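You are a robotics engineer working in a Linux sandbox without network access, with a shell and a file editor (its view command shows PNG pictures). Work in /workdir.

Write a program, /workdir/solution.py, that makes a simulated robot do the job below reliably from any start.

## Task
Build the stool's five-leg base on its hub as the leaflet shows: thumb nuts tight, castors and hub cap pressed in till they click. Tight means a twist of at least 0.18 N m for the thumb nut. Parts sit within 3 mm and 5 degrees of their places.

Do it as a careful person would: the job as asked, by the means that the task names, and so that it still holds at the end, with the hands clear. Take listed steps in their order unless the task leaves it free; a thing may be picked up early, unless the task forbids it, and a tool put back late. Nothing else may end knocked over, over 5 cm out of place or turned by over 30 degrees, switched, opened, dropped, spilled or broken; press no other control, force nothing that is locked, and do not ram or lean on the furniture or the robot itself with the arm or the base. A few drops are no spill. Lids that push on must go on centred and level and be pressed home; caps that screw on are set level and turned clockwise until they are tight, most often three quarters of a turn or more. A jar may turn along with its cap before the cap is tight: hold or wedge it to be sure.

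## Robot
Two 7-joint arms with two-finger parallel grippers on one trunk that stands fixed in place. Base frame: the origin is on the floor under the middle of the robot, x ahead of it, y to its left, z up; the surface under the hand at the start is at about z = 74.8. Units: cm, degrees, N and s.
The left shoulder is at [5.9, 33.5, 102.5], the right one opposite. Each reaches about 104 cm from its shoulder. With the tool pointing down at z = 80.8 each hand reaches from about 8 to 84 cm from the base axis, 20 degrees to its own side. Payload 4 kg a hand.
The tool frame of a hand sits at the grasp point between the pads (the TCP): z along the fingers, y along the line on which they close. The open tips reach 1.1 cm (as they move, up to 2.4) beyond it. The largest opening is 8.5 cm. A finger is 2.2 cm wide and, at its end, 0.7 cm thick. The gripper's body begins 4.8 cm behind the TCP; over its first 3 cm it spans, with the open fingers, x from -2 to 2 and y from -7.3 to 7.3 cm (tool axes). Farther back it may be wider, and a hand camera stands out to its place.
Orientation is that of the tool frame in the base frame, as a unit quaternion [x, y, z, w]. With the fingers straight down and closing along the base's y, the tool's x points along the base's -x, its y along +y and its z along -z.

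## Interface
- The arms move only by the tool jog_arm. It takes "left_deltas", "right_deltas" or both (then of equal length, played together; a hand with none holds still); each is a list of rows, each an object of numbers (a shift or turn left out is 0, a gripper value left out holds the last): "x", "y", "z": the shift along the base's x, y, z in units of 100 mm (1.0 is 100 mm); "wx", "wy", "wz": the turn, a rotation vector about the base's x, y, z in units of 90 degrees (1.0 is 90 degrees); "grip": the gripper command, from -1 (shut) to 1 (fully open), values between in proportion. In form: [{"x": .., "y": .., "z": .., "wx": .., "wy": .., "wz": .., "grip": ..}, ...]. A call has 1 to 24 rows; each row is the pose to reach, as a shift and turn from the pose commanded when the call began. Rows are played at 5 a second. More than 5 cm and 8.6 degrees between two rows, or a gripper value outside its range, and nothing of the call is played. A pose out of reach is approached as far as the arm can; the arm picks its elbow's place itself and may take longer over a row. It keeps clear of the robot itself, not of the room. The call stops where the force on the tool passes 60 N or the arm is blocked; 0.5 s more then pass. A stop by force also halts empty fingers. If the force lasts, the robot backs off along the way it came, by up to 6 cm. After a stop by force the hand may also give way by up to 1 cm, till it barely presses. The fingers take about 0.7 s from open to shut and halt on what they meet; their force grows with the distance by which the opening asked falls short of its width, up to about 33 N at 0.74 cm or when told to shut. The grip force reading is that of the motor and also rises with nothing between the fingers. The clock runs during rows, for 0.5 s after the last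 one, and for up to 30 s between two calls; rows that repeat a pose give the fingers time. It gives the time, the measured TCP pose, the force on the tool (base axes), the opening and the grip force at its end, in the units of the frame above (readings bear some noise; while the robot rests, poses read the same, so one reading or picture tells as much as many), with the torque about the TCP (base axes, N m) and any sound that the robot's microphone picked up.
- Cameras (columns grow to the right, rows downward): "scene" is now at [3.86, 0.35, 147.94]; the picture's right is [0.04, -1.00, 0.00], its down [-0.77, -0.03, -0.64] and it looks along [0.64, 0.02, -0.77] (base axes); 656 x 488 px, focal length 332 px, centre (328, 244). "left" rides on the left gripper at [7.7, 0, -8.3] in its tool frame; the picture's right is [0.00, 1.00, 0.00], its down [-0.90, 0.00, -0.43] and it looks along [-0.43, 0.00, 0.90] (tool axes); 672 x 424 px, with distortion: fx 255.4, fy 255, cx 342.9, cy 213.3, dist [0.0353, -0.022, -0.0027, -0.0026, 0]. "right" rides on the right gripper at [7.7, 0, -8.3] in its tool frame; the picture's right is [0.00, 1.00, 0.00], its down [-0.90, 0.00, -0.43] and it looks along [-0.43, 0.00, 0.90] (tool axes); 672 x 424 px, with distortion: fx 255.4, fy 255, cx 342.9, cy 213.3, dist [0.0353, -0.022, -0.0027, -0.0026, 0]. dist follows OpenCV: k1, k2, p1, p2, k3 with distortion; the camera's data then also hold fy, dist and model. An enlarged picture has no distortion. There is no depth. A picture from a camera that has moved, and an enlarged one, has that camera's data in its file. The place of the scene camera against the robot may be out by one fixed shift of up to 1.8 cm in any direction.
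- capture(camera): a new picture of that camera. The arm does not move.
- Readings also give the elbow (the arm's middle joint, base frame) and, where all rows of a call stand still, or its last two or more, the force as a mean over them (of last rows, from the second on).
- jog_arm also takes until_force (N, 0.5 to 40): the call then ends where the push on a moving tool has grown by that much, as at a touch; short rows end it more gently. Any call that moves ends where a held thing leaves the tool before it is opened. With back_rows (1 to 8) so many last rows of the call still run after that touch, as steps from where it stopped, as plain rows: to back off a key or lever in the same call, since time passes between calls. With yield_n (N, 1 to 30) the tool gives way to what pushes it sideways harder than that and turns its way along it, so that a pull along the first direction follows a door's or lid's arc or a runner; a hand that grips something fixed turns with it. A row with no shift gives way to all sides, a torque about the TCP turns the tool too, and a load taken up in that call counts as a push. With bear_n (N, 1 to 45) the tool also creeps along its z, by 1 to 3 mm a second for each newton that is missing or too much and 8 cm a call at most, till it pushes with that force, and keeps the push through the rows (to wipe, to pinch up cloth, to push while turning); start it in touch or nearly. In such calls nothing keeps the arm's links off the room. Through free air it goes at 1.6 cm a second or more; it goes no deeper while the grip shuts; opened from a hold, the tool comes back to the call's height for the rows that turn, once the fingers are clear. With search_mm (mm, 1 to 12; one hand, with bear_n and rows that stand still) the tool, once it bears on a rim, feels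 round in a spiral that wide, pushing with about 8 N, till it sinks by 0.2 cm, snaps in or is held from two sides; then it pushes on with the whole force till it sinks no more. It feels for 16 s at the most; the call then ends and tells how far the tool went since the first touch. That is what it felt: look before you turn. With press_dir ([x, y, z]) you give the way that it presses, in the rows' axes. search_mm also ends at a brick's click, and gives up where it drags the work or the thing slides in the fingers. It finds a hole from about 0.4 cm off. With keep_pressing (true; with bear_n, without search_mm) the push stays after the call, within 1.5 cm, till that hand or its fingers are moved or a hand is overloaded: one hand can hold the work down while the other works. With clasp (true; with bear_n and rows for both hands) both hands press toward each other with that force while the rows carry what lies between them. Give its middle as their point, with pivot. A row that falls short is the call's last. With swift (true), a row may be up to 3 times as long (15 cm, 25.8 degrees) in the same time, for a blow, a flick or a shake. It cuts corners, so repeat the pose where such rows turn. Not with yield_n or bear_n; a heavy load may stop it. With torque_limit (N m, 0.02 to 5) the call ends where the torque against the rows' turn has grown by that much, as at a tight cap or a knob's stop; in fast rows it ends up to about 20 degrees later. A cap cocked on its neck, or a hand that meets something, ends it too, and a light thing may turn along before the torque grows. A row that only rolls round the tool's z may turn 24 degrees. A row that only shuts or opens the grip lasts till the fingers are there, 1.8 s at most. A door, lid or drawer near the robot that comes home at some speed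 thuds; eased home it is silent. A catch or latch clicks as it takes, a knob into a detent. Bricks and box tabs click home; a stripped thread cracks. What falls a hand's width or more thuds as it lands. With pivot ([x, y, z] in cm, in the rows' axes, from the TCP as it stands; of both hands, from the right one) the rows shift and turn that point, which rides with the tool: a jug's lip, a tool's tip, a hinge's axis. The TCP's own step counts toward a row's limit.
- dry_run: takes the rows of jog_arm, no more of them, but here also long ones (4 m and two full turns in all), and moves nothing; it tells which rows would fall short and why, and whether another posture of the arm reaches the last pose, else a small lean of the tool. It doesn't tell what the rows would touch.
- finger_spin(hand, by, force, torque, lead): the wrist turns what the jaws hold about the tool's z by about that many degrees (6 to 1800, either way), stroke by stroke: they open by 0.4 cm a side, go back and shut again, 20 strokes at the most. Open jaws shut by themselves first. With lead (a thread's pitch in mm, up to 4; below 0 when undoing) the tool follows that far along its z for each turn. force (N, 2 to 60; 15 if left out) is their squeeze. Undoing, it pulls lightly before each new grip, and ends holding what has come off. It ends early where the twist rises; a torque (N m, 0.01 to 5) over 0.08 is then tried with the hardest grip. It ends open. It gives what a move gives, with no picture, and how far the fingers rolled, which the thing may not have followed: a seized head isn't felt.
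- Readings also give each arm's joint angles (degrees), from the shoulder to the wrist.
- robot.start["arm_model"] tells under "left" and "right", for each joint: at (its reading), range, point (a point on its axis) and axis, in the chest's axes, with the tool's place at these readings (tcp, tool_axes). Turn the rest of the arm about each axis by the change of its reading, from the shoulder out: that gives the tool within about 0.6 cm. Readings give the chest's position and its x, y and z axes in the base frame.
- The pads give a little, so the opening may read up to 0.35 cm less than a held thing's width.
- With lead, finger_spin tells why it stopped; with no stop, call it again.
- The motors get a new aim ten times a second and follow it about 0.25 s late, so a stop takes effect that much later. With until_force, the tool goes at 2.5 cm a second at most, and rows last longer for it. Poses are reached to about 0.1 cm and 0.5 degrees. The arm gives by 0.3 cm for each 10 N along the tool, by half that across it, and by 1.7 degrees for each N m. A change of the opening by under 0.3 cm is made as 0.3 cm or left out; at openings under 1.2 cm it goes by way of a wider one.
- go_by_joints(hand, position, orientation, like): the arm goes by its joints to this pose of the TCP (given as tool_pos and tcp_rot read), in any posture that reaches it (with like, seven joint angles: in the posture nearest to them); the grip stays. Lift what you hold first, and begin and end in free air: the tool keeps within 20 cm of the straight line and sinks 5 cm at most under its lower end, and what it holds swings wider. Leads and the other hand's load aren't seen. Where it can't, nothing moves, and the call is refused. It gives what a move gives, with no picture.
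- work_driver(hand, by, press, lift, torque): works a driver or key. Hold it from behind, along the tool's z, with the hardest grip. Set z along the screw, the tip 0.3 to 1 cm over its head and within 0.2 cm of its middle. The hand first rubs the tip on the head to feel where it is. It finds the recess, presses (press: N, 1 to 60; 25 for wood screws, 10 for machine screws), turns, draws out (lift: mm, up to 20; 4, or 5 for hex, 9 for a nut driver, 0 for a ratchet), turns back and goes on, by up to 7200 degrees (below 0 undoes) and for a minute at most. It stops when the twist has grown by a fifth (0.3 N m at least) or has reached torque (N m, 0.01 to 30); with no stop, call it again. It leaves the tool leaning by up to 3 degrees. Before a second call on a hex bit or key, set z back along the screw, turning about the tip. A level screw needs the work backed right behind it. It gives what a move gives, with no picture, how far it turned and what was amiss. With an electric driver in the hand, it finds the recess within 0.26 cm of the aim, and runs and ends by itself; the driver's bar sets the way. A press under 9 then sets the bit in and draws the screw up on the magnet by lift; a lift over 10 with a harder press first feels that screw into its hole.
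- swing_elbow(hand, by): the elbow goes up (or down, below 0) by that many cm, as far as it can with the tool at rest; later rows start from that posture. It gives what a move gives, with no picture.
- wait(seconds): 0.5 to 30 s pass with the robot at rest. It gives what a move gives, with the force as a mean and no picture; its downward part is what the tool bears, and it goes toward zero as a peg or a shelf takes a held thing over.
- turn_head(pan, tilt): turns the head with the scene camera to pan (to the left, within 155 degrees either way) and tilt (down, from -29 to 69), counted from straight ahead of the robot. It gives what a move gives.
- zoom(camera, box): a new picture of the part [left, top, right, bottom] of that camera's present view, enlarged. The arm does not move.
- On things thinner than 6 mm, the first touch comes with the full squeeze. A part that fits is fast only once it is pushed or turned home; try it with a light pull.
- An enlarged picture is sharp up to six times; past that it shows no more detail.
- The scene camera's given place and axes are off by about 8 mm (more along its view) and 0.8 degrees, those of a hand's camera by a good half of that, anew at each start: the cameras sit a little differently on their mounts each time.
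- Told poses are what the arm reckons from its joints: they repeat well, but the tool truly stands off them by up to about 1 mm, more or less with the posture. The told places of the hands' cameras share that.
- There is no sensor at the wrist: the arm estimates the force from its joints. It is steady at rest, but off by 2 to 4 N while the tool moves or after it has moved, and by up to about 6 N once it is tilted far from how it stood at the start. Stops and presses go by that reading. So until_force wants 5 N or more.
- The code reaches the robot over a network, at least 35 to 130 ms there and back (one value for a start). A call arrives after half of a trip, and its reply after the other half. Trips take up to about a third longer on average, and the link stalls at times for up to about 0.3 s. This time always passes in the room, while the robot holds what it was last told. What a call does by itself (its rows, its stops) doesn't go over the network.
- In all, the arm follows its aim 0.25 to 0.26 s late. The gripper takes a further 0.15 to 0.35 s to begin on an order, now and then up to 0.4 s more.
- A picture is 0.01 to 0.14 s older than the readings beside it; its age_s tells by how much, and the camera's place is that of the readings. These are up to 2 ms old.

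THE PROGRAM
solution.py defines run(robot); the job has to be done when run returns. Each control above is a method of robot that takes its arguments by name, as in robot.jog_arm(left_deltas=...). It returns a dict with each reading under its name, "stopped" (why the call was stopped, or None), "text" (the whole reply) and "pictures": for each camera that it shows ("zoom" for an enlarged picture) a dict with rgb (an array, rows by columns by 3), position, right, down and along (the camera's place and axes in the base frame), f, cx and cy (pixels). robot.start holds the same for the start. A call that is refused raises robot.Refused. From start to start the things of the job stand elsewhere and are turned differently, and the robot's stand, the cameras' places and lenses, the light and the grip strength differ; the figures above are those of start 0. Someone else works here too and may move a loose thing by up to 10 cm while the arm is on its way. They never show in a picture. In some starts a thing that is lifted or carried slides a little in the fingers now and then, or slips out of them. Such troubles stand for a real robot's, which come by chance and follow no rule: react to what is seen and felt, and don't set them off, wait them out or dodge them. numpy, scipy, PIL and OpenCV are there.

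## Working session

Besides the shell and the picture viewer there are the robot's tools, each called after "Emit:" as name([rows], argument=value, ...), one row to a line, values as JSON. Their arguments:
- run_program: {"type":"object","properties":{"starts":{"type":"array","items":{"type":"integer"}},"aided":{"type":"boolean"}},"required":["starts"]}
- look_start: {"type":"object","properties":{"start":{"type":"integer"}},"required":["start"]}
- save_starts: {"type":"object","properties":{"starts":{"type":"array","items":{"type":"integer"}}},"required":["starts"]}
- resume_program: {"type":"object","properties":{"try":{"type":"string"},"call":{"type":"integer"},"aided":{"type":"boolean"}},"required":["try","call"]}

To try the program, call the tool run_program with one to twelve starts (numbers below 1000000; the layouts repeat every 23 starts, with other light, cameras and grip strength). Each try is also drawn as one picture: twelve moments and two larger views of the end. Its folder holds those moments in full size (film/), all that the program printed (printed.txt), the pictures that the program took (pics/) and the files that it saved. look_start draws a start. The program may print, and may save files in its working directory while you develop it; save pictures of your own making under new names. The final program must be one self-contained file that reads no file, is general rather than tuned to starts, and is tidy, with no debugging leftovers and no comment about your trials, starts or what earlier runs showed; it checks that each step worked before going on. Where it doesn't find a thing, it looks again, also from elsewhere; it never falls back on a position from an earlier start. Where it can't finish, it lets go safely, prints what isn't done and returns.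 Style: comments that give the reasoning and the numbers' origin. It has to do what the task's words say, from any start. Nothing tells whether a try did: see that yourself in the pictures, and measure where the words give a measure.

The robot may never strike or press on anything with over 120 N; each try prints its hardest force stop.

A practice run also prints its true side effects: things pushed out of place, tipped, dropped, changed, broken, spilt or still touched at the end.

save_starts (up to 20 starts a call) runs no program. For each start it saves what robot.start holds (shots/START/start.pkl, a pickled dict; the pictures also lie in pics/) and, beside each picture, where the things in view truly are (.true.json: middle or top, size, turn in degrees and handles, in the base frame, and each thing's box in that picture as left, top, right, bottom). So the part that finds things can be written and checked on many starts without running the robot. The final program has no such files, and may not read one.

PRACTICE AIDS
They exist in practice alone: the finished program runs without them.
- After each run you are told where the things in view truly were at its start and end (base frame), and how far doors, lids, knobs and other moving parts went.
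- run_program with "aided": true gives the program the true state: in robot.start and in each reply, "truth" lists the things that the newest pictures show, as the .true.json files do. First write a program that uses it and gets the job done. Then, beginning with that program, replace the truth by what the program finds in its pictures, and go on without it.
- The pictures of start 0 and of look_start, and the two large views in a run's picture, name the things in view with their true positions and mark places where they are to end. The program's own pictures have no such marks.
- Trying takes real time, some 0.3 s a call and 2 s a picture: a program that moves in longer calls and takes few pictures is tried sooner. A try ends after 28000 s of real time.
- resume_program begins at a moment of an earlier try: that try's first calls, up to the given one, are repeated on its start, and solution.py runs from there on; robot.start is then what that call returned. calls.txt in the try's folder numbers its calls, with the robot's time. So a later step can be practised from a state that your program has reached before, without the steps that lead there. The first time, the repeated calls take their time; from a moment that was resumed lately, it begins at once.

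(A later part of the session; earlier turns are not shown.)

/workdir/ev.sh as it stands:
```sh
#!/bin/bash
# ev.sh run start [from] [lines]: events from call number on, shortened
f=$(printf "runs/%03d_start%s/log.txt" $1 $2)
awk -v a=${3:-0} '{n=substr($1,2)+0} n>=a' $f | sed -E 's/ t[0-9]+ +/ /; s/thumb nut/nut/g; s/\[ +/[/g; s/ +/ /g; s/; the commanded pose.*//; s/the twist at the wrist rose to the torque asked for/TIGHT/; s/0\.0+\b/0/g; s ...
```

Emit:
run_program(starts=[81,79,73,101,104,107,110,112,118], aided=true)

```text
start 81: the program ran to its end; ended at 2706 s after 1609 calls; force stops 0; side effects: sb ring on the floor; picture: runs/024_start81/film.png
truly, at the start (base frame, cm): stool leg middle [34.6, 38.4, 75.2], turned 90.0 degrees; stool leg middle [41.6, 27.0, 75.2], turned 79.0 degrees; stool leg middle [48.0, 30.1, 75.2], turned 90.0 degrees; stool leg middle [55.7, 25.0, 75.2], turned -95.0 degrees; stool leg middle [68.6, 33.0, 75.2], turned -176.0 degrees; clamp ring middle [41.3, -39.7, 76.2], turned -73.0 degrees; thumb nut middle [65.7, -19.5, 75.2], turned -46.0 degrees; stool castor middle [49.8, -17.8, 77.4], turned -14.0 degrees; thumb nut middle [74.4, -41.7, 75.2], turned -32.0 degrees; stool castor middle [41.8, -10.5, 77.4], turned -155.0 degrees; thumb nut middle [60.2, -22.7, 75.3], turned -134.0 degrees; stool castor middle [58.6, -5.6, 77.4], turned 148.0 degrees; thumb nut middle [36.1, -22.6, 75.2], turned 89.0 degrees; stool castor middle [56.6, -31.7, 78.1], turned 59.0 degrees; thumb nut middle [48.8, -26.0, 75.2], turned -39.0 degrees; stool castor middle [68.7, -11.3, 76.4], turned -115.0 degrees
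truly, at the end (base frame, cm): stool leg middle [61.5, -5.5, 78.8], turned 0.0 degrees; stool leg middle [53.6, 5.4, 78.8], turned 72.0 degrees; stool leg middle [40.8, -12.2, 78.8], turned -144.0 degrees; stool leg middle [40.8, 1.2, 78.8], turned 144.0 degrees; stool leg middle [53.5, -16.4, 78.8], turned -72.0 degrees; clamp ring middle [28.4, -39.5, 0.6], turned -54.0 degrees; thumb nut middle [65.7, -19.5, 75.2], turned -46.0 degrees; stool castor middle [68.2, -30.0, 78.6], turned 0.0 degrees; thumb nut middle [74.4, -41.7, 75.2], turned -32.0 degrees; stool castor middle [44.9, -28.5, 78.6], turned 58.0 degrees; thumb nut middle [69.5, -24.5, 75.3], turned 30.0 degrees; stool castor middle [64.9, -44.3, 77.0], turned -30.0 degrees; thumb nut middle [42.4, 13.1, 75.2], turned 53.0 degrees; stool castor middle [59.0, -31.7, 78.6], turned -90.0 degrees; thumb nut middle [52.4, -41.9, 76.0], turned -38.0 degrees; stool castor middle [50.0, -29.3, 78.6], turned 158.0 degrees
a part slipped out of the fingers
there is no way to go on with the clamp ring
there is no way to go on with the clamp ring
there is no way to go on with the clamp ring
there is no way to go on with the clamp ring
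there is no way to go on with the clamp ring
there is no way to go on with the clamp ring
there is no way to go on with the clamp ring
there is no way to go on with the clamp ring
there is no way to go on with the clamp ring
there is no way to go on with the clamp ring
Not done: clamp ring, 1 of 1 not in place
Not done: thumb nut, 5 of 5 not in place
Not done: castor, 5 of 5 not in place
Not done: hub cap, 1 of 1 not in place

start 79: the program ran to its end; ended at 3034 s after 1302 calls; force stops 0; side effects: none; picture: runs/024_start79/film.png
truly, at the start (base frame, cm): stool leg middle [43.3, 27.9, 75.2], turned -90.0 degrees; stool leg middle [50.2, 33.9, 75.2], turned -102.0 degrees; stool leg middle [54.6, 19.3, 75.2], turned -3.0 degrees; stool leg middle [62.6, 32.2, 75.2], turned 73.0 degrees; stool leg middle [82.7, 39.7, 75.2], turned 8.0 degrees; clamp ring middle [51.6, -35.9, 76.2], turned -64.0 degrees; thumb nut middle [47.7, -15.7, 75.2], turned 152.0 degrees; stool castor middle [49.7, 7.5, 77.4], turned 104.0 degrees; thumb nut middle [70.5, -14.1, 75.2], turned 107.0 degrees; stool castor middle [67.2, -37.4, 77.0], turned 34.0 degrees; thumb nut middle [81.4, -22.3, 75.2], turned -88.0 degrees; stool castor middle [58.5, -9.2, 77.4], turned 53.0 degrees; thumb nut middle [86.2, -35.5, 75.2], turned 37.0 degrees; stool castor middle [48.9, -1.9, 77.4], turned -152.0 degrees; thumb nut middle [67.3, -28.9, 76.0], turned 160.0 degrees; stool castor middle [67.6, -20.9, 76.9], turned -116.0 degrees
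truly, at the end (base frame, cm): stool leg middle [50.7, -7.2, 78.8], turned -144.0 degrees; stool leg middle [50.7, 6.2, 78.8], turned 144.0 degrees; stool leg middle [63.6, 10.4, 78.8], turned 72.0 degrees; stool leg middle [63.6, -11.4, 78.8], turned -72.0 degrees; stool leg middle [71.6, -0.5, 78.8], turned 0.0 degrees; clamp ring middle [60.0, -0.5, 80.6], turned -162.0 degrees; thumb nut middle [61.6, 4.5, 81.6], turned -79.0 degrees; stool castor middle [44.1, 11.0, 81.4], turned 144.0 degrees; thumb nut middle [55.8, -3.5, 81.6], turned 176.0 degrees; stool castor middle [79.7, -0.5, 81.4], turned 0.0 degrees; thumb nut middle [55.8, 2.6, 81.6], turned -64.0 degrees; stool castor middle [66.1, 18.1, 81.4], turned 72.0 degrees; thumb nut middle [65.2, -0.5, 81.6], turned -73.0 degrees; stool castor middle [44.1, -11.9, 81.4], turned -144.0 degrees; thumb nut middle [61.6, -5.4, 81.6], turned -126.0 degrees; stool castor middle [66.2, -19.1, 81.5], turned -68.0 degrees
the castor can't be brought over its place; it is set down to be taken anew
a part slipped out of the fingers
a part slipped out of the fingers
The base is built.

start 73: the program ran to its end; ended at 2764 s after 1040 calls; force stops 0; side effects: none; picture: runs/024_start73/film.png
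truly, at the start (base frame, cm): stool leg middle [40.5, 51.0, 75.2], turned 75.0 degrees; stool leg middle [45.3, 32.9, 75.2], turned -92.0 degrees; stool leg middle [56.0, 40.3, 75.2], turned 73.0 degrees; stool leg middle [67.1, 32.5, 75.2], turned -56.0 degrees; stool leg middle [76.5, 52.1, 75.2], turned -56.0 degrees; clamp ring middle [47.0, -25.3, 76.2], turned -93.0 degrees; thumb nut middle [87.5, -17.6, 75.2], turned 1.0 degrees; stool castor middle [72.8, -7.2, 76.2], turned 24.0 degrees; thumb nut middle [70.6, -30.5, 76.0], turned 173.0 degrees; stool castor middle [57.4, -0.8, 77.4], turned -111.0 degrees; thumb nut middle [53.4, -9.9, 75.3], turned -31.0 degrees; stool castor middle [62.7, -24.2, 77.0], turned -60.0 degrees; thumb nut middle [68.9, -39.2, 75.2], turned 152.0 degrees; stool castor middle [44.5, -7.1, 76.2], turned -160.0 degrees; thumb nut middle [65.0, -30.3, 76.0], turned 177.0 degrees; stool castor middle [72.6, 18.4, 76.2], turned 39.0 degrees
truly, at the end (base frame, cm): stool leg middle [58.6, -1.4, 78.8], turned -72.0 degrees; stool leg middle [45.8, 16.2, 78.8], turned 144.0 degrees; stool leg middle [66.5, 9.5, 78.8], turned 0.0 degrees; stool leg middle [58.6, 20.4, 78.8], turned 72.0 degrees; stool leg middle [45.6, 2.8, 78.8], turned -144.0 degrees; clamp ring middle [55.1, 9.5, 80.6], turned -90.0 degrees; thumb nut middle [56.6, 14.5, 81.6], turned -59.0 degrees; stool castor middle [74.6, 9.5, 81.4], turned 0.0 degrees; thumb nut middle [50.8, 12.6, 81.6], turned -104.0 degrees; stool castor middle [61.0, -9.1, 81.4], turned -72.0 degrees; thumb nut middle [56.6, 4.6, 81.6], turned -35.0 degrees; stool castor middle [61.1, 28.1, 81.4], turned 72.0 degrees; thumb nut middle [60.2, 9.5, 81.6], turned -176.0 degrees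; stool castor middle [39.1, -2.0, 81.4], turned -145.0 degrees; thumb nut middle [50.8, 6.5, 81.6], turned 106.0 degrees; stool castor middle [39.2, 20.9, 81.4], turned 144.0 degrees
a part slipped out of the fingers
a part slipped out of the fingers
The base is built.

start 101: the program ran to its end; ended at 2353 s after 885 calls; force stops 0; side effects: none; picture: runs/024_start101/film.png
truly, at the start (base frame, cm): stool leg middle [38.9, 22.8, 75.2], turned -84.0 degrees; stool leg middle [45.2, 28.7, 75.2], turned 89.0 degrees; stool leg middle [53.2, 30.6, 75.2], turned -96.0 degrees; stool leg middle [64.8, 37.0, 75.2], turned -62.0 degrees; stool leg middle [74.4, 29.2, 75.2], turned 84.0 degrees; clamp ring middle [46.2, -38.0, 76.2], turned -70.0 degrees; thumb nut middle [84.2, -32.7, 75.2], turned -9.0 degrees; stool castor middle [44.4, -23.7, 78.1], turned -41.0 degrees; thumb nut middle [75.6, -18.0, 75.2], turned -25.0 degrees; stool castor middle [64.7, -10.6, 77.4], turned 87.0 degrees; thumb nut middle [67.3, -18.0, 75.2], turned 111.0 degrees; stool castor middle [79.5, -46.4, 76.2], turned 38.0 degrees; thumb nut middle [60.6, -28.3, 76.0], turned -98.0 degrees; stool castor middle [54.6, -9.1, 77.4], turned 52.0 degrees; thumb nut middle [68.7, -39.3, 76.0], turned 141.0 degrees; stool castor middle [66.3, -1.2, 77.4], turned 51.0 degrees
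truly, at the end (base frame, cm): stool leg middle [58.6, -11.4, 78.8], turned -72.0 degrees; stool leg middle [58.6, 10.3, 78.8], turned 72.0 degrees; stool leg middle [45.7, 6.2, 78.8], turned 144.0 degrees; stool leg middle [45.7, -7.3, 78.8], turned -144.0 degrees; stool leg middle [66.5, -0.6, 78.8], turned 0.0 degrees; clamp ring middle [54.9, -0.5, 80.6], turned -162.0 degrees; thumb nut middle [56.6, 4.4, 81.6], turned -48.0 degrees; stool castor middle [39.2, 11.0, 81.4], turned 144.0 degrees; thumb nut middle [50.8, 2.6, 81.6], turned -108.0 degrees; stool castor middle [39.2, -12.0, 81.4], turned -144.0 degrees; thumb nut middle [56.6, -5.4, 81.6], turned -62.0 degrees; stool castor middle [74.6, -0.5, 81.4], turned 1.0 degrees; thumb nut middle [60.2, -0.5, 81.6], turned -138.0 degrees; stool castor middle [61.1, -19.1, 81.4], turned -72.0 degrees; thumb nut middle [50.8, -3.6, 81.6], turned -134.0 degrees; stool castor middle [61.0, 18.1, 81.4], turned 72.0 degrees
The base is built.

start 104: the program ran to its end; ended at 2382 s after 958 calls; force stops 0; side effects: none; picture: runs/024_start104/film.png
truly, at the start (base frame, cm): stool leg middle [34.7, 38.4, 75.2], turned 90.0 degrees; stool leg middle [41.6, 26.9, 75.2], turned 79.0 degrees; stool leg middle [48.0, 30.1, 75.2], turned 90.0 degrees; stool leg middle [55.7, 25.0, 75.2], turned -95.0 degrees; stool leg middle [68.6, 33.0, 75.2], turned -176.0 degrees; clamp ring middle [41.3, -39.7, 76.2], turned -73.0 degrees; thumb nut middle [65.7, -19.5, 75.2], turned -46.0 degrees; stool castor middle [49.7, -17.8, 77.4], turned -14.0 degrees; thumb nut middle [74.3, -41.7, 75.2], turned -32.0 degrees; stool castor middle [41.8, -10.5, 77.4], turned -155.0 degrees; thumb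 nut middle [60.2, -22.7, 75.3], turned -134.0 degrees; stool castor middle [58.6, -5.6, 77.4], turned 148.0 degrees; thumb nut middle [36.1, -22.6, 75.2], turned 89.0 degrees; stool castor middle [56.6, -31.7, 78.1], turned 59.0 degrees; thumb nut middle [48.8, -26.0, 75.2], turned -39.0 degrees; stool castor middle [68.7, -11.4, 76.4], turned -115.0 degrees
truly, at the end (base frame, cm): stool leg middle [61.4, -5.5, 78.8], turned 0.0 degrees; stool leg middle [53.6, 5.5, 78.8], turned 72.0 degrees; stool leg middle [40.8, 1.2, 78.8], turned 144.0 degrees; stool leg middle [40.7, -12.3, 78.8], turned -144.0 degrees; stool leg middle [53.5, -16.4, 78.8], turned -72.0 degrees; clamp ring middle [50.1, -5.5, 80.6], turned -162.0 degrees; thumb nut middle [51.6, -10.4, 81.6], turned -159.0 degrees; stool castor middle [56.1, 13.2, 81.4], turned 72.0 degrees; thumb nut middle [51.6, -0.6, 81.6], turned -41.0 degrees; stool castor middle [34.2, -17.0, 81.4], turned -144.0 degrees; thumb nut middle [55.2, -5.5, 81.6], turned -123.0 degrees; stool castor middle [69.5, -5.5, 81.4], turned 0.0 degrees; thumb nut middle [45.8, -2.4, 81.6], turned 111.0 degrees; stool castor middle [56.1, -24.1, 81.4], turned -71.0 degrees; thumb nut middle [45.8, -8.6, 81.6], turned 77.0 degrees; stool castor middle [34.2, 6.0, 81.4], turned 144.0 degrees
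a part slipped out of the fingers
The base is built.

start 107: the program ran to its end; ended at 2253 s after 822 calls; force stops 0; side effects: none; picture: runs/024_start107/film.png
truly, at the start (base frame, cm): stool leg middle [73.9, 48.4, 75.2], turned -58.0 degrees; stool leg middle [42.4, 42.7, 75.2], turned 30.0 degrees; stool leg middle [47.9, 31.0, 75.2], turned 8.0 degrees; stool leg middle [61.3, 50.4, 75.2], turned -95.0 degrees; stool leg middle [70.3, 30.3, 75.2], turned -28.0 degrees; clamp ring middle [46.6, -27.4, 76.2], turned -77.0 degrees; thumb nut middle [58.0, -26.4, 76.0], turned -15.0 degrees; stool castor middle [72.2, -3.0, 76.2], turned 18.0 degrees; thumb nut middle [68.6, -25.6, 76.0], turned 76.0 degrees; stool castor middle [53.7, -4.9, 77.4], turned 22.0 degrees; thumb nut middle [55.6, -39.4, 75.2], turned -122.0 degrees; stool castor middle [37.2, -11.7, 76.2], turned -94.0 degrees; thumb nut middle [79.8, -24.4, 75.2], turned 153.0 degrees; stool castor middle [62.1, 17.0, 77.4], turned 157.0 degrees; thumb nut middle [45.7, -8.1, 75.2], turned 137.0 degrees; stool castor middle [77.3, -16.4, 76.2], turned -23.0 degrees
truly, at the end (base frame, cm): stool leg middle [58.6, -1.5, 78.8], turned -71.0 degrees; stool leg middle [45.7, 2.7, 78.8], turned -144.0 degrees; stool leg middle [66.4, 9.4, 78.8], turned 0.0 degrees; stool leg middle [45.7, 16.2, 78.8], turned 144.0 degrees; stool leg middle [58.5, 20.4, 78.8], turned 72.0 degrees; clamp ring middle [55.0, 9.5, 80.6], turned -90.0 degrees; thumb nut middle [56.6, 4.6, 81.6], turned -128.0 degrees; stool castor middle [39.1, 21.0, 81.4], turned 144.0 degrees; thumb nut middle [50.8, 12.6, 81.6], turned 162.0 degrees; stool castor middle [39.2, -2.0, 81.4],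 turned -144.0 degrees; thumb nut middle [60.2, 9.5, 81.6], turned 110.0 degrees; stool castor middle [61.1, -9.1, 81.4], turned -72.0 degrees; thumb nut middle [56.6, 14.4, 81.6], turned -59.0 degrees; stool castor middle [61.0, 28.1, 81.4], turned 72.0 degrees; thumb nut middle [50.8, 6.4, 81.6], turned -100.0 degrees; stool castor middle [74.5, 9.4, 81.4], turned 0.0 degrees
a part slipped out of the fingers
The base is built.

start 110: the program ran to its end; ended at 2071 s after 738 calls; force stops 0; side effects: none; picture: runs/024_start110/film.png
truly, at the start (base frame, cm): stool leg middle [70.0, 38.8, 75.2], turned 93.0 degrees; stool leg middle [33.4, 37.7, 75.2], turned 117.0 degrees; stool leg middle [43.8, 31.5, 75.2], turned -97.0 degrees; stool leg middle [56.4, 15.0, 75.2], turned -61.0 degrees; stool leg middle [56.1, 33.6, 75.2], turned -155.0 degrees; clamp ring middle [44.5, -33.5, 76.1], turned -92.0 degrees; thumb nut middle [70.8, -40.7, 75.2], turned -159.0 degrees; stool castor middle [35.4, -19.9, 76.5], turned 47.0 degrees; thumb nut middle [62.4, -14.3, 75.2], turned 83.0 degrees; stool castor middle [72.3, -29.9, 76.2], turned -48.0 degrees; thumb nut middle [27.0, -15.1, 75.2], turned 59.0 degrees; stool castor middle [62.3, -8.6, 76.5], turned -166.0 degrees; thumb nut middle [59.9, -19.0, 75.2], turned -69.0 degrees; stool castor middle [37.1, -8.0, 77.4], turned -54.0 degrees; thumb nut middle [54.9, -18.4, 75.2], turned -170.0 degrees; stool castor middle [61.0, -29.9, 77.0], turned 46.0 degrees
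truly, at the end (base frame, cm): stool leg middle [48.5, 10.4, 78.8], turned 72.0 degrees; stool leg middle [56.4, -0.5, 78.8], turned 0.0 degrees; stool leg middle [35.8, 6.3, 78.8], turned 144.0 degrees; stool leg middle [48.6, -11.4, 78.8], turned -72.0 degrees; stool leg middle [35.7, -7.3, 78.8], turned -144.0 degrees; clamp ring middle [45.0, -0.4, 80.6], turned 126.0 degrees; thumb nut middle [46.6, 4.5, 81.6], turned -148.0 degrees; stool castor middle [51.0, 18.1, 81.4], turned 71.0 degrees; thumb nut middle [46.6, -5.4, 81.6], turned -47.0 degrees; stool castor middle [64.5, -0.5, 81.4], turned 0.0 degrees; thumb nut middle [40.8, 2.6, 81.6], turned 62.0 degrees; stool castor middle [29.1, -12.0, 81.4], turned -144.0 degrees; thumb nut middle [50.2, -0.5, 81.6], turned 41.0 degrees; stool castor middle [51.1, -19.1, 81.4], turned -72.0 degrees; thumb nut middle [40.8, -3.5, 81.6], turned -136.0 degrees; stool castor middle [29.2, 11.0, 81.4], turned 144.0 degrees
The base is built.

start 112: the program ran to its end; ended at 2398 s after 933 calls; force stops 0; side effects: none; picture: runs/024_start112/film.png
truly, at the start (base frame, cm): stool leg middle [34.4, 25.1, 75.2], turned -86.0 degrees; stool leg middle [40.6, 31.1, 75.2], turned -94.0 degrees; stool leg middle [39.1, 13.3, 75.2], turned -3.0 degrees; stool leg middle [54.5, 34.4, 75.2], turned -87.0 degrees; stool leg middle [66.5, 20.9, 75.2], turned -107.0 degrees; clamp ring middle [41.2, -43.0, 76.2], turned -70.0 degrees; thumb nut middle [32.8, -21.0, 75.2], turned -91.0 degrees; stool castor middle [60.1, -11.4, 77.4], turned -175.0 degrees; thumb nut middle [79.2, -45.6, 75.2], turned 91.0 degrees; stool castor middle [80.3, -34.7, 76.2], turned -4.0 degrees; thumb nut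 middle [74.0, -40.5, 75.2], turned 155.0 degrees; stool castor middle [63.0, -55.1, 76.2], turned 109.0 degrees; thumb nut middle [37.5, -22.5, 75.2], turned 37.0 degrees; stool castor middle [62.7, -24.6, 76.2], turned -159.0 degrees; thumb nut middle [70.1, -21.8, 75.2], turned -130.0 degrees; stool castor middle [63.4, -36.8, 77.0], turned 157.0 degrees
truly, at the end (base frame, cm): stool leg middle [40.8, -12.3, 78.8], turned -144.0 degrees; stool leg middle [61.5, -5.5, 78.8], turned 0.0 degrees; stool leg middle [40.7, 1.3, 78.8], turned 144.0 degrees; stool leg middle [53.5, 5.4, 78.8], turned 72.0 degrees; stool leg middle [53.6, -16.4, 78.8], turned -72.0 degrees; clamp ring middle [50.0, -5.4, 80.6], turned -90.0 degrees; thumb nut middle [51.6, -0.5, 81.6], turned -91.0 degrees; stool castor middle [34.2, -17.0, 81.4], turned -144.0 degrees; thumb nut middle [45.8, -2.4, 81.6], turned 9.0 degrees; stool castor middle [56.0, 13.1, 81.4], turned 72.0 degrees; thumb nut middle [55.2, -5.5, 81.6], turned -87.0 degrees; stool castor middle [69.6, -5.5, 81.4], turned 0.0 degrees; thumb nut middle [45.8, -8.5, 81.6], turned 3.0 degrees; stool castor middle [56.1, -24.1, 81.4], turned -71.0 degrees; thumb nut middle [51.6, -10.4, 81.6], turned 92.0 degrees; stool castor middle [34.2, 6.1, 81.4], turned 144.0 degrees
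a part slipped out of the fingers
a part slipped out of the fingers
The base is built.

start 118: the program ran to its end; ended at 2307 s after 815 calls; force stops 0; side effects: none; picture: runs/024_start118/film.png
truly, at the start (base frame, cm): stool leg middle [37.3, 27.7, 75.2], turned 92.0 degrees; stool leg middle [43.5, 33.4, 75.2], turned -86.0 degrees; stool leg middle [64.9, 46.6, 75.2], turned 104.0 degrees; stool leg middle [56.6, 28.9, 75.2], turned -35.0 degrees; stool leg middle [73.5, 34.0, 75.2], turned -90.0 degrees; clamp ring middle [42.2, -34.1, 76.2], turned -70.0 degrees; thumb nut middle [69.2, -30.2, 76.0], turned -108.0 degrees; stool castor middle [34.8, -15.6, 76.8], turned -127.0 degrees; thumb nut middle [68.4, -39.5, 76.0], turned 102.0 degrees; stool castor middle [41.5, 1.4, 77.4], turned -42.0 degrees; thumb nut middle [72.2, 3.5, 75.2], turned 101.0 degrees; stool castor middle [43.6, 10.8, 77.4], turned -78.0 degrees; thumb nut middle [81.1, -21.3, 75.2], turned -130.0 degrees; stool castor middle [65.1, -11.0, 76.2], turned -20.0 degrees; thumb nut middle [72.6, -16.4, 75.2], turned 81.0 degrees; stool castor middle [47.6, -9.9, 77.4], turned -124.0 degrees
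truly, at the end (base frame, cm): stool leg middle [40.7, -2.2, 78.8], turned -144.0 degrees; stool leg middle [40.8, 11.2, 78.8], turned 144.0 degrees; stool leg middle [61.5, 4.5, 78.8], turned 0.0 degrees; stool leg middle [53.5, 15.4, 78.8], turned 72.0 degrees; stool leg middle [53.6, -6.4, 78.8], turned -72.0 degrees; clamp ring middle [50.0, 4.6, 80.6], turned -18.0 degrees; thumb nut middle [55.2, 4.5, 81.6], turned 130.0 degrees; stool castor middle [69.6, 4.5, 81.4], turned 0.0 degrees; thumb nut middle [45.8, 1.4, 81.6], turned 17.0 degrees; stool castor middle [34.1, -7.0, 81.4], turned -144.0 degrees; thumb nut middle [51.6, -0.4, 81.6], turned -104.0 degrees; stool castor middle [56.0, 23.1, 81.4], turned 72.0 degrees; thumb nut middle [45.8, 7.6, 81.6], turned 23.0 degrees; stool castor middle [34.2, 16.0, 81.4], turned 144.0 degrees; thumb nut middle [51.6, 9.4, 81.6], turned -46.0 degrees; stool castor middle [56.1, -14.1, 81.4], turned -72.0 degrees
the castor doesn't go in; it is set down to be taken anew
The base is built.
```

```bash
cd /workdir; n=$(grep -n "left the tool" runs/024_start81/log.txt | head -1 | cut -d: -f1); sed -n "$((n-5)),$((n+4))p" runs/024_start81/log.txt | sed -E 's/ +/ /g' | cut -c1-200; c=$(grep "left the tool" runs/024_start81/calls.log | head -1 | cut -d' ' -f1); sed -n "$((c-7)),$((c+2))p" runs/024_start81/calls.log | cut -c1-230
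```

```text
#425 t755 short row 6, 7 (row 6: joint 6, 7 at its end (1 is at the shoulder); short by 0.6 cm and 20.0 degrees; another posture of the arm reaches the last pose)
#426 t755 short row 6 (row 6: joint 6, 7 at its end (1 is at the shoulder); short by 0.6 cm and 20.0 degrees; another posture of the arm reaches the last pose)
#426 t755 inspect right clamp ring[ 41.4 -39.7 76.2]/0 e0.58 -> hub[50. -5. 80.] c3.4 w5.7+2.0 lean 0/0
#431 t762 TRANSFER right clamp ring[ 41.3 -39.6 76.2]/0 e0.70 -> hub[50. -5. 80.] c1.9 w5.7+2.0 lean 0/0
#437 t770 between True e0.62 [ 0.04 -0.04 -0.05] 0.3 true[-0.05 -0.08 0.04]/0
#440 t777 stopped stopped in row 13 (right hand): the held thing left the tool; the commanded pose is now the measured one {}
#440 t777 PRINT a part slipped out of the fingers
#441 t778 heard thud, thud
#441 t778 look everywhere; missing []
#450 t784 refresh 1s new castor[ 45. -28.5 78.5]/3 e0.46; gone castor[ 42.5 -30.8 78.5]; gone clamp ring[ 41.3 -39.6 76.2]
433 t764 jog_arm right 3  p[41.38, -39.59, 85.52] F[1.5, -0.7, -0.1] T[0.06, 0.13, -0.07] w7.77 q[-22, 24, -14, 118, 9, 39, 96]  
434 t769 jog_arm right 22 {'until_force': 8} p[41.35, -39.69, 77.91] F[-1.0, -3.7, -0.6] T[0.5, -0.26, 0.11] w7.77 q[-18, 34, -10, 122, 13, 25, 93]  
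435 t770 jog_arm right 1  p[41.35, -39.59, 78.02] F[-1.9, -2.9, -1.1] T[0.38, -0.43, -0.15] w7.77 q[-18, 34, -10, 122, 14, 25, 92]  
436 t770 capture   {'camera': 'right'}  {'taken': ''}
437 t770 zoom   {'camera': 'right'}  {'1.22 times; it has an f, cx and cy of its own': ''}
438 t772 jog_arm right 1  grip 0.0 p[41.34, -39.58, 78.03] F[-1.8, -2.8, -0.5] T[0.41, -0.48, -0.2] w5.77 q[-18, 34, -10, 122, 14, 25, 92]  
439 t774 jog_arm right 5 {'until_force': 11} p[41.33, -39.63, 79.52] F[-2.6, -2.5, -6.3] T[0.33, -0.37, -0.18] w5.77 q[-18, 32, -11, 122, 13, 27, 92]  
440 t777 jog_arm right 14  p[45.09, -25.15, 86.37] F[0.2, -1.9, -1.5] T[0.3, -0.13, -0.18] w0.0 q[14, 26, 3, 111, -2, 43, 18] stopped in row 13 (right hand): the held thing left the tool; the commanded pose is now the measured one
441 t778 jog_arm right 2  p[45.04, -25.17, 87.95] F[-1.1, -2.2, -1.1] T[0.24, -0.21, -0.2] w0.0 q[14, 24, 3, 110, -2, 46, 18]  {'heard': 'thud, thud'}
442 t783 jog_arm right 21  p[29.96, -73.03, 99.02] F[-0.5, -2.1, -1.5] T[0.26, -0.04, -0.17] w0.0 q[-48, 24, 17, 86, -8, 70, 76]  
```

```bash
cd /workdir && ./ev.sh 24 79 760 200 200 | grep -v -E "short row|inspect|between True" | tail -75
```

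```text
#997 lower True [-0.01 -0.01 -0.05 -0.12 0.05 0.29] F [-4.7, -1.2, 7.3]
#1007 TRANSFER right castor[53.1 -23.4 78.6]/3 e0.70 -> leg[80 0 83.] c1.8 w4.4+2.0 lean 27/30
#1011 TRANSFER right castor[53.1 -23.4 78.6]/3 e0.70 -> leg[80 0 83.] c9.8 w4.4+2.0 lean 27/30
#1015 TRANSFER right castor[53.1 -23.4 78.6]/3 e0.70 -> kit[62. -23. 80.] c3.3 w4.4+2.0 lean 27/30
#1026 in hand [0.08 -0.01 -0.02 -0.02 0.48 -0.64] goal [0.06 0 0 ] true[-0.06 -0.08 0 ]/0
#1029 lower True [0.03 -0.02 0.01 -0.1 -0.02 0.05] F [-4.1, -2.6, 1.2]
#1037 TRANSFER right castor[62.1 -23.3 78.6]/3 e0.76 -> kit[77. -23. 80.] c3.3 w4.4+2.0 lean 27/30
#1049 in hand [0.07 -0.01 -0.06 -0.05 0.4 -0.03] goal [0.02 -0.02 0 ] true[-0.17 -0.03 -0.08]/1
#1052 lower True [-0.03 -0.04 0.09 -0.03 0.18 -0.11] F [-3.2, -0.4, 2.4]
#1062 TRANSFER right castor[77.4 -23.6 78.6]/3 e0.92 -> leg[80 0 83.] c1.6 w4.4+2.0 lean 27/30
#1074 in hand [0.01 0 -0.18 -0.1 0 0.71] goal [0.01 -0.06 0.01] true[-0.15 -0.01 -0.08]/0
#1077 lower True [0.03 0.02 0.23 -0.05 -0.02 -0.05] F [-1.3, -0.8, 2.5]
#1078 heard snap
#1083 sits True e0.77 [0.04 -0.01 0.15] 1.0 true[-0.06 0.01 -0.06]/0
#1083 review
#1087 sits True e0.85 [0.06 -0.03 0.04] 0.3 true[0.03 0 -0.01]/0
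#1087 sits True e0.77 [-0.03 -0.05 0.01] 0.4 true[-0.08 -0.01 -0.01]/0
#1087 sits True e0.88 [0.09 -0.06 0.07] 2.1 true[0.09 -0.03 -0.01]/0
#1087 sits True e0.79 [0.08 0.04 0 ] 0.4 true[-0.02 -0.02 -0.01]/0
#1087 sits True e0.83 [0.03 -0.03 -0.06] 0.4 true[-0.07 0.04 -0.01]/0
#1087 sits True e0.84 [0 -0.03 -0.07] 0.6 true[-0.06 0.06 -0.01]/0
#1087 sits True e0.86 [-0.04 -0.02 -0.1 ] 1.6 true[-0.04 0.05 -0.01]/0
#1087 sits True e0.88 [0.03 0.01 -0.05] 0.4 true[-0.05 0.05 -0.01]/0
#1087 sits True e0.90 [0.05 -0.03 -0.08] 0.7 true[-0.06 -0.01 -0.01]/0
#1087 sits True e0.81 [0.1 -0.02 0.04] 2.4 true[0.02 0.12 0.04]/0
#1087 sits True e0.56 [-0.02 0 -0.02] 1.2 true[0.01 -0.05 -0.06]/0
#1087 sits True e0.80 [0.05 -0.01 0.07] 0.8 true[0 -0.15 -0.06]/0
#1087 sits True e0.80 [0.09 0.02 0.07] 1.2 true[-0.06 -0.04 -0.06]/0
#1100 TRANSFER right hub cap[75.1 -42. 75.7]/0 e0.88 -> hub[60 0 81.] c-0.3 w4.7+2.0 lean 0/0
#1111 in hand [0.14 0 -0.04 0.38 -1.43 0.05] goal [0.01 0.04 -0.02] 
#1115 heard snap
#1115 stopped stopped in row 1 (right hand): it sank and bears again, or is held from two sides
#1116 lower True [0.01 -0.01 0.24 -0.46 0.27 -0.12] F [-0.8, -2.4, -1.8]
#1120 sits False e0.87 [0 -0.02 0.3 ] 1.3 
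#1120 TRANSFER right hub cap[60.1 -0.5 81.9]/0 e0.81 -> hub[60 0 81.] c-0.7 w4.7+2.0 lean 0/0
#1130 take False 6.76
#1134 TRANSFER right hub cap[60 -0.5 81.9]/0 e0.95 -> hub[60 0 81.] c-0.7 w4.7+2.0 lean 0/0
#1143 take False 6.72
#1147 TRANSFER right hub cap[60.1 -0.5 81.8]/0 e0.90 -> hub[60 0 81.] c-0.7 w4.7+2.0 lean 0/0
#1156 take False 6.72
#1160 TRANSFER right hub cap[60 -0.5 81.9]/0 e0.93 -> hub[60 0 81.] c-0.7 w4.7+2.0 lean 0/0
#1169 take False 6.76
#1173 TRANSFER right hub cap[60.1 -0.5 81.9]/0 e0.91 -> hub[60 0 81.] c-0.7 w4.7+2.0 lean 0/0
#1182 take False 6.76
#1186 TRANSFER right hub cap[60.1 -0.5 81.9]/0 e0.88 -> hub[60 0 81.] c-0.7 w4.7+2.0 lean 0/0
#1195 take False 6.68
#1207 TRANSFER left hub cap[60.1 -0.5 81.9]/0 e0.89 -> hub[60 0 81.] c-0.7 w4.7+2.0 lean 0/0
#1216 take False 6.72
#1220 TRANSFER left hub cap[60 -0.6 81.9]/0 e0.95 -> hub[60 0 81.] c-0.7 w4.7+2.0 lean 0/0
#1229 take False 6.72
#1235 TRANSFER left hub cap[60.1 -0.5 81.9]/0 e0.88 -> hub[60 0 81.] c-0.7 w4.7+2.0 lean 0/0
#1244 take False 6.68
#1248 TRANSFER left hub cap[60.1 -0.5 81.9]/0 e0.91 -> hub[60 0 81.] c-0.7 w4.7+2.0 lean 0/0
#1257 take False 6.68
#1261 TRANSFER left hub cap[60 -0.5 81.9]/0 e0.93 -> hub[60 0 81.] c-0.6 w4.7+2.0 lean 0/0
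#1270 take False 6.76
#1274 TRANSFER left hub cap[60.1 -0.5 81.9]/0 e0.92 -> hub[60 0 81.] c0.3 w4.7+0.8 lean 0/0
#1284 lift stuck [1.3, 0.6, -0.1]
#1291 sits True e0.93 [0.01 -0.02 0.22] 1.3 
#1291 review
#1298 sits True e0.87 [0.05 -0.04 0.03] 0.3 true[0.03 0 -0.01]/0
#1298 sits True e0.76 [-0.04 -0.07 0.01] 0.4 true[-0.08 -0.01 -0.01]/0
#1298 sits True e0.87 [0.08 -0.08 0.08] 1.9 true[0.09 -0.03 -0.01]/0
#1298 sits True e0.80 [0.08 0.01 0.02] 0.3 true[-0.02 -0.02 -0.01]/0
#1298 sits True e0.86 [0.02 -0.05 -0.06] 0.5 true[-0.07 0.04 -0.01]/0
#1298 sits True e0.80 [-0.01 -0.05 -0.06] 0.5 true[-0.06 0.06 -0.01]/0
#1298 sits True e0.85 [-0.03 -0.04 -0.09] 1.3 true[-0.04 0.05 -0.01]/0
#1298 sits True e0.87 [0.02 0 -0.06] 0.4 true[-0.05 0.05 -0.01]/0
#1298 sits True e0.89 [0.05 -0.04 -0.07] 0.7 true[-0.06 -0.01 -0.01]/0
#1298 sits True e0.79 [0.12 -0.02 0 ] 2.8 true[0.02 0.12 0.04]/0
#1298 sits True e0.55 [-0.03 -0.01 -0.01] 1.2 true[0.01 -0.05 -0.06]/0
#1298 sits True e0.79 [0.09 -0.05 0.08] 0.8 true[0 -0.15 -0.06]/0
#1298 sits True e0.75 [0.09 -0.01 0.09] 0.7 true[-0.06 -0.04 -0.06]/0
#1298 sits True e0.80 [-0.13 0.11 0.18] 0.3 
#1302 PRINT The base is built.
```

```bash
cd /workdir; ls; wc -l dev/*.py; cat mk.sh; cat ev.sh
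```

```text
__pycache__
dev
ev.sh
mk.sh
mont.py
pics
runs
sh.py
shots
solution.py
start0
tmp
    57 dev/fit0.py
    30 dev/k0.py
    85 dev/lab.py
    36 dev/models0.py
    20 dev/p00_head.py
   188 dev/p10_geometry.py
   143 dev/p20_shapes.py
   234 dev/p30_vision.py
   472 dev/p40_scene.py
   326 dev/p50_robot.py
   454 dev/p60_planner.py
   552 dev/p70_job.py
    32 dev/v0.py
    40 dev/x0.py
    36 dev/x1.py
    45 dev/x2.py
    98 dev/z_log.py
  2848 total
#!/bin/bash
# mk.sh [final]
cd /workdir; cat dev/p[0-9][0-9]_*.py > solution.py
[ "$1" == final ] || cat dev/z_log.py >> solution.py
python -m py_compile solution.py && wc -l solution.py; python tmp/lint.py
#!/bin/bash
# ev.sh run start [from] [lines]: events from call number on, shortened
f=$(printf "runs/%03d_start%s/log.txt" $1 $2)
awk -v a=${3:-0} '{n=substr($1,2)+0} n>=a' $f | sed -E 's/ t[0-9]+ +/ /; s/thumb nut/nut/g; s/\[ +/[/g; s/ +/ /g; s/; the commanded pose.*//; s/the twist at the wrist rose to the torque asked for/TIGHT/; s/0\.0+\b/0/g; s/-?0\. /0 /g' | head -${4:-40} | cut -c1-${5:-190}
```

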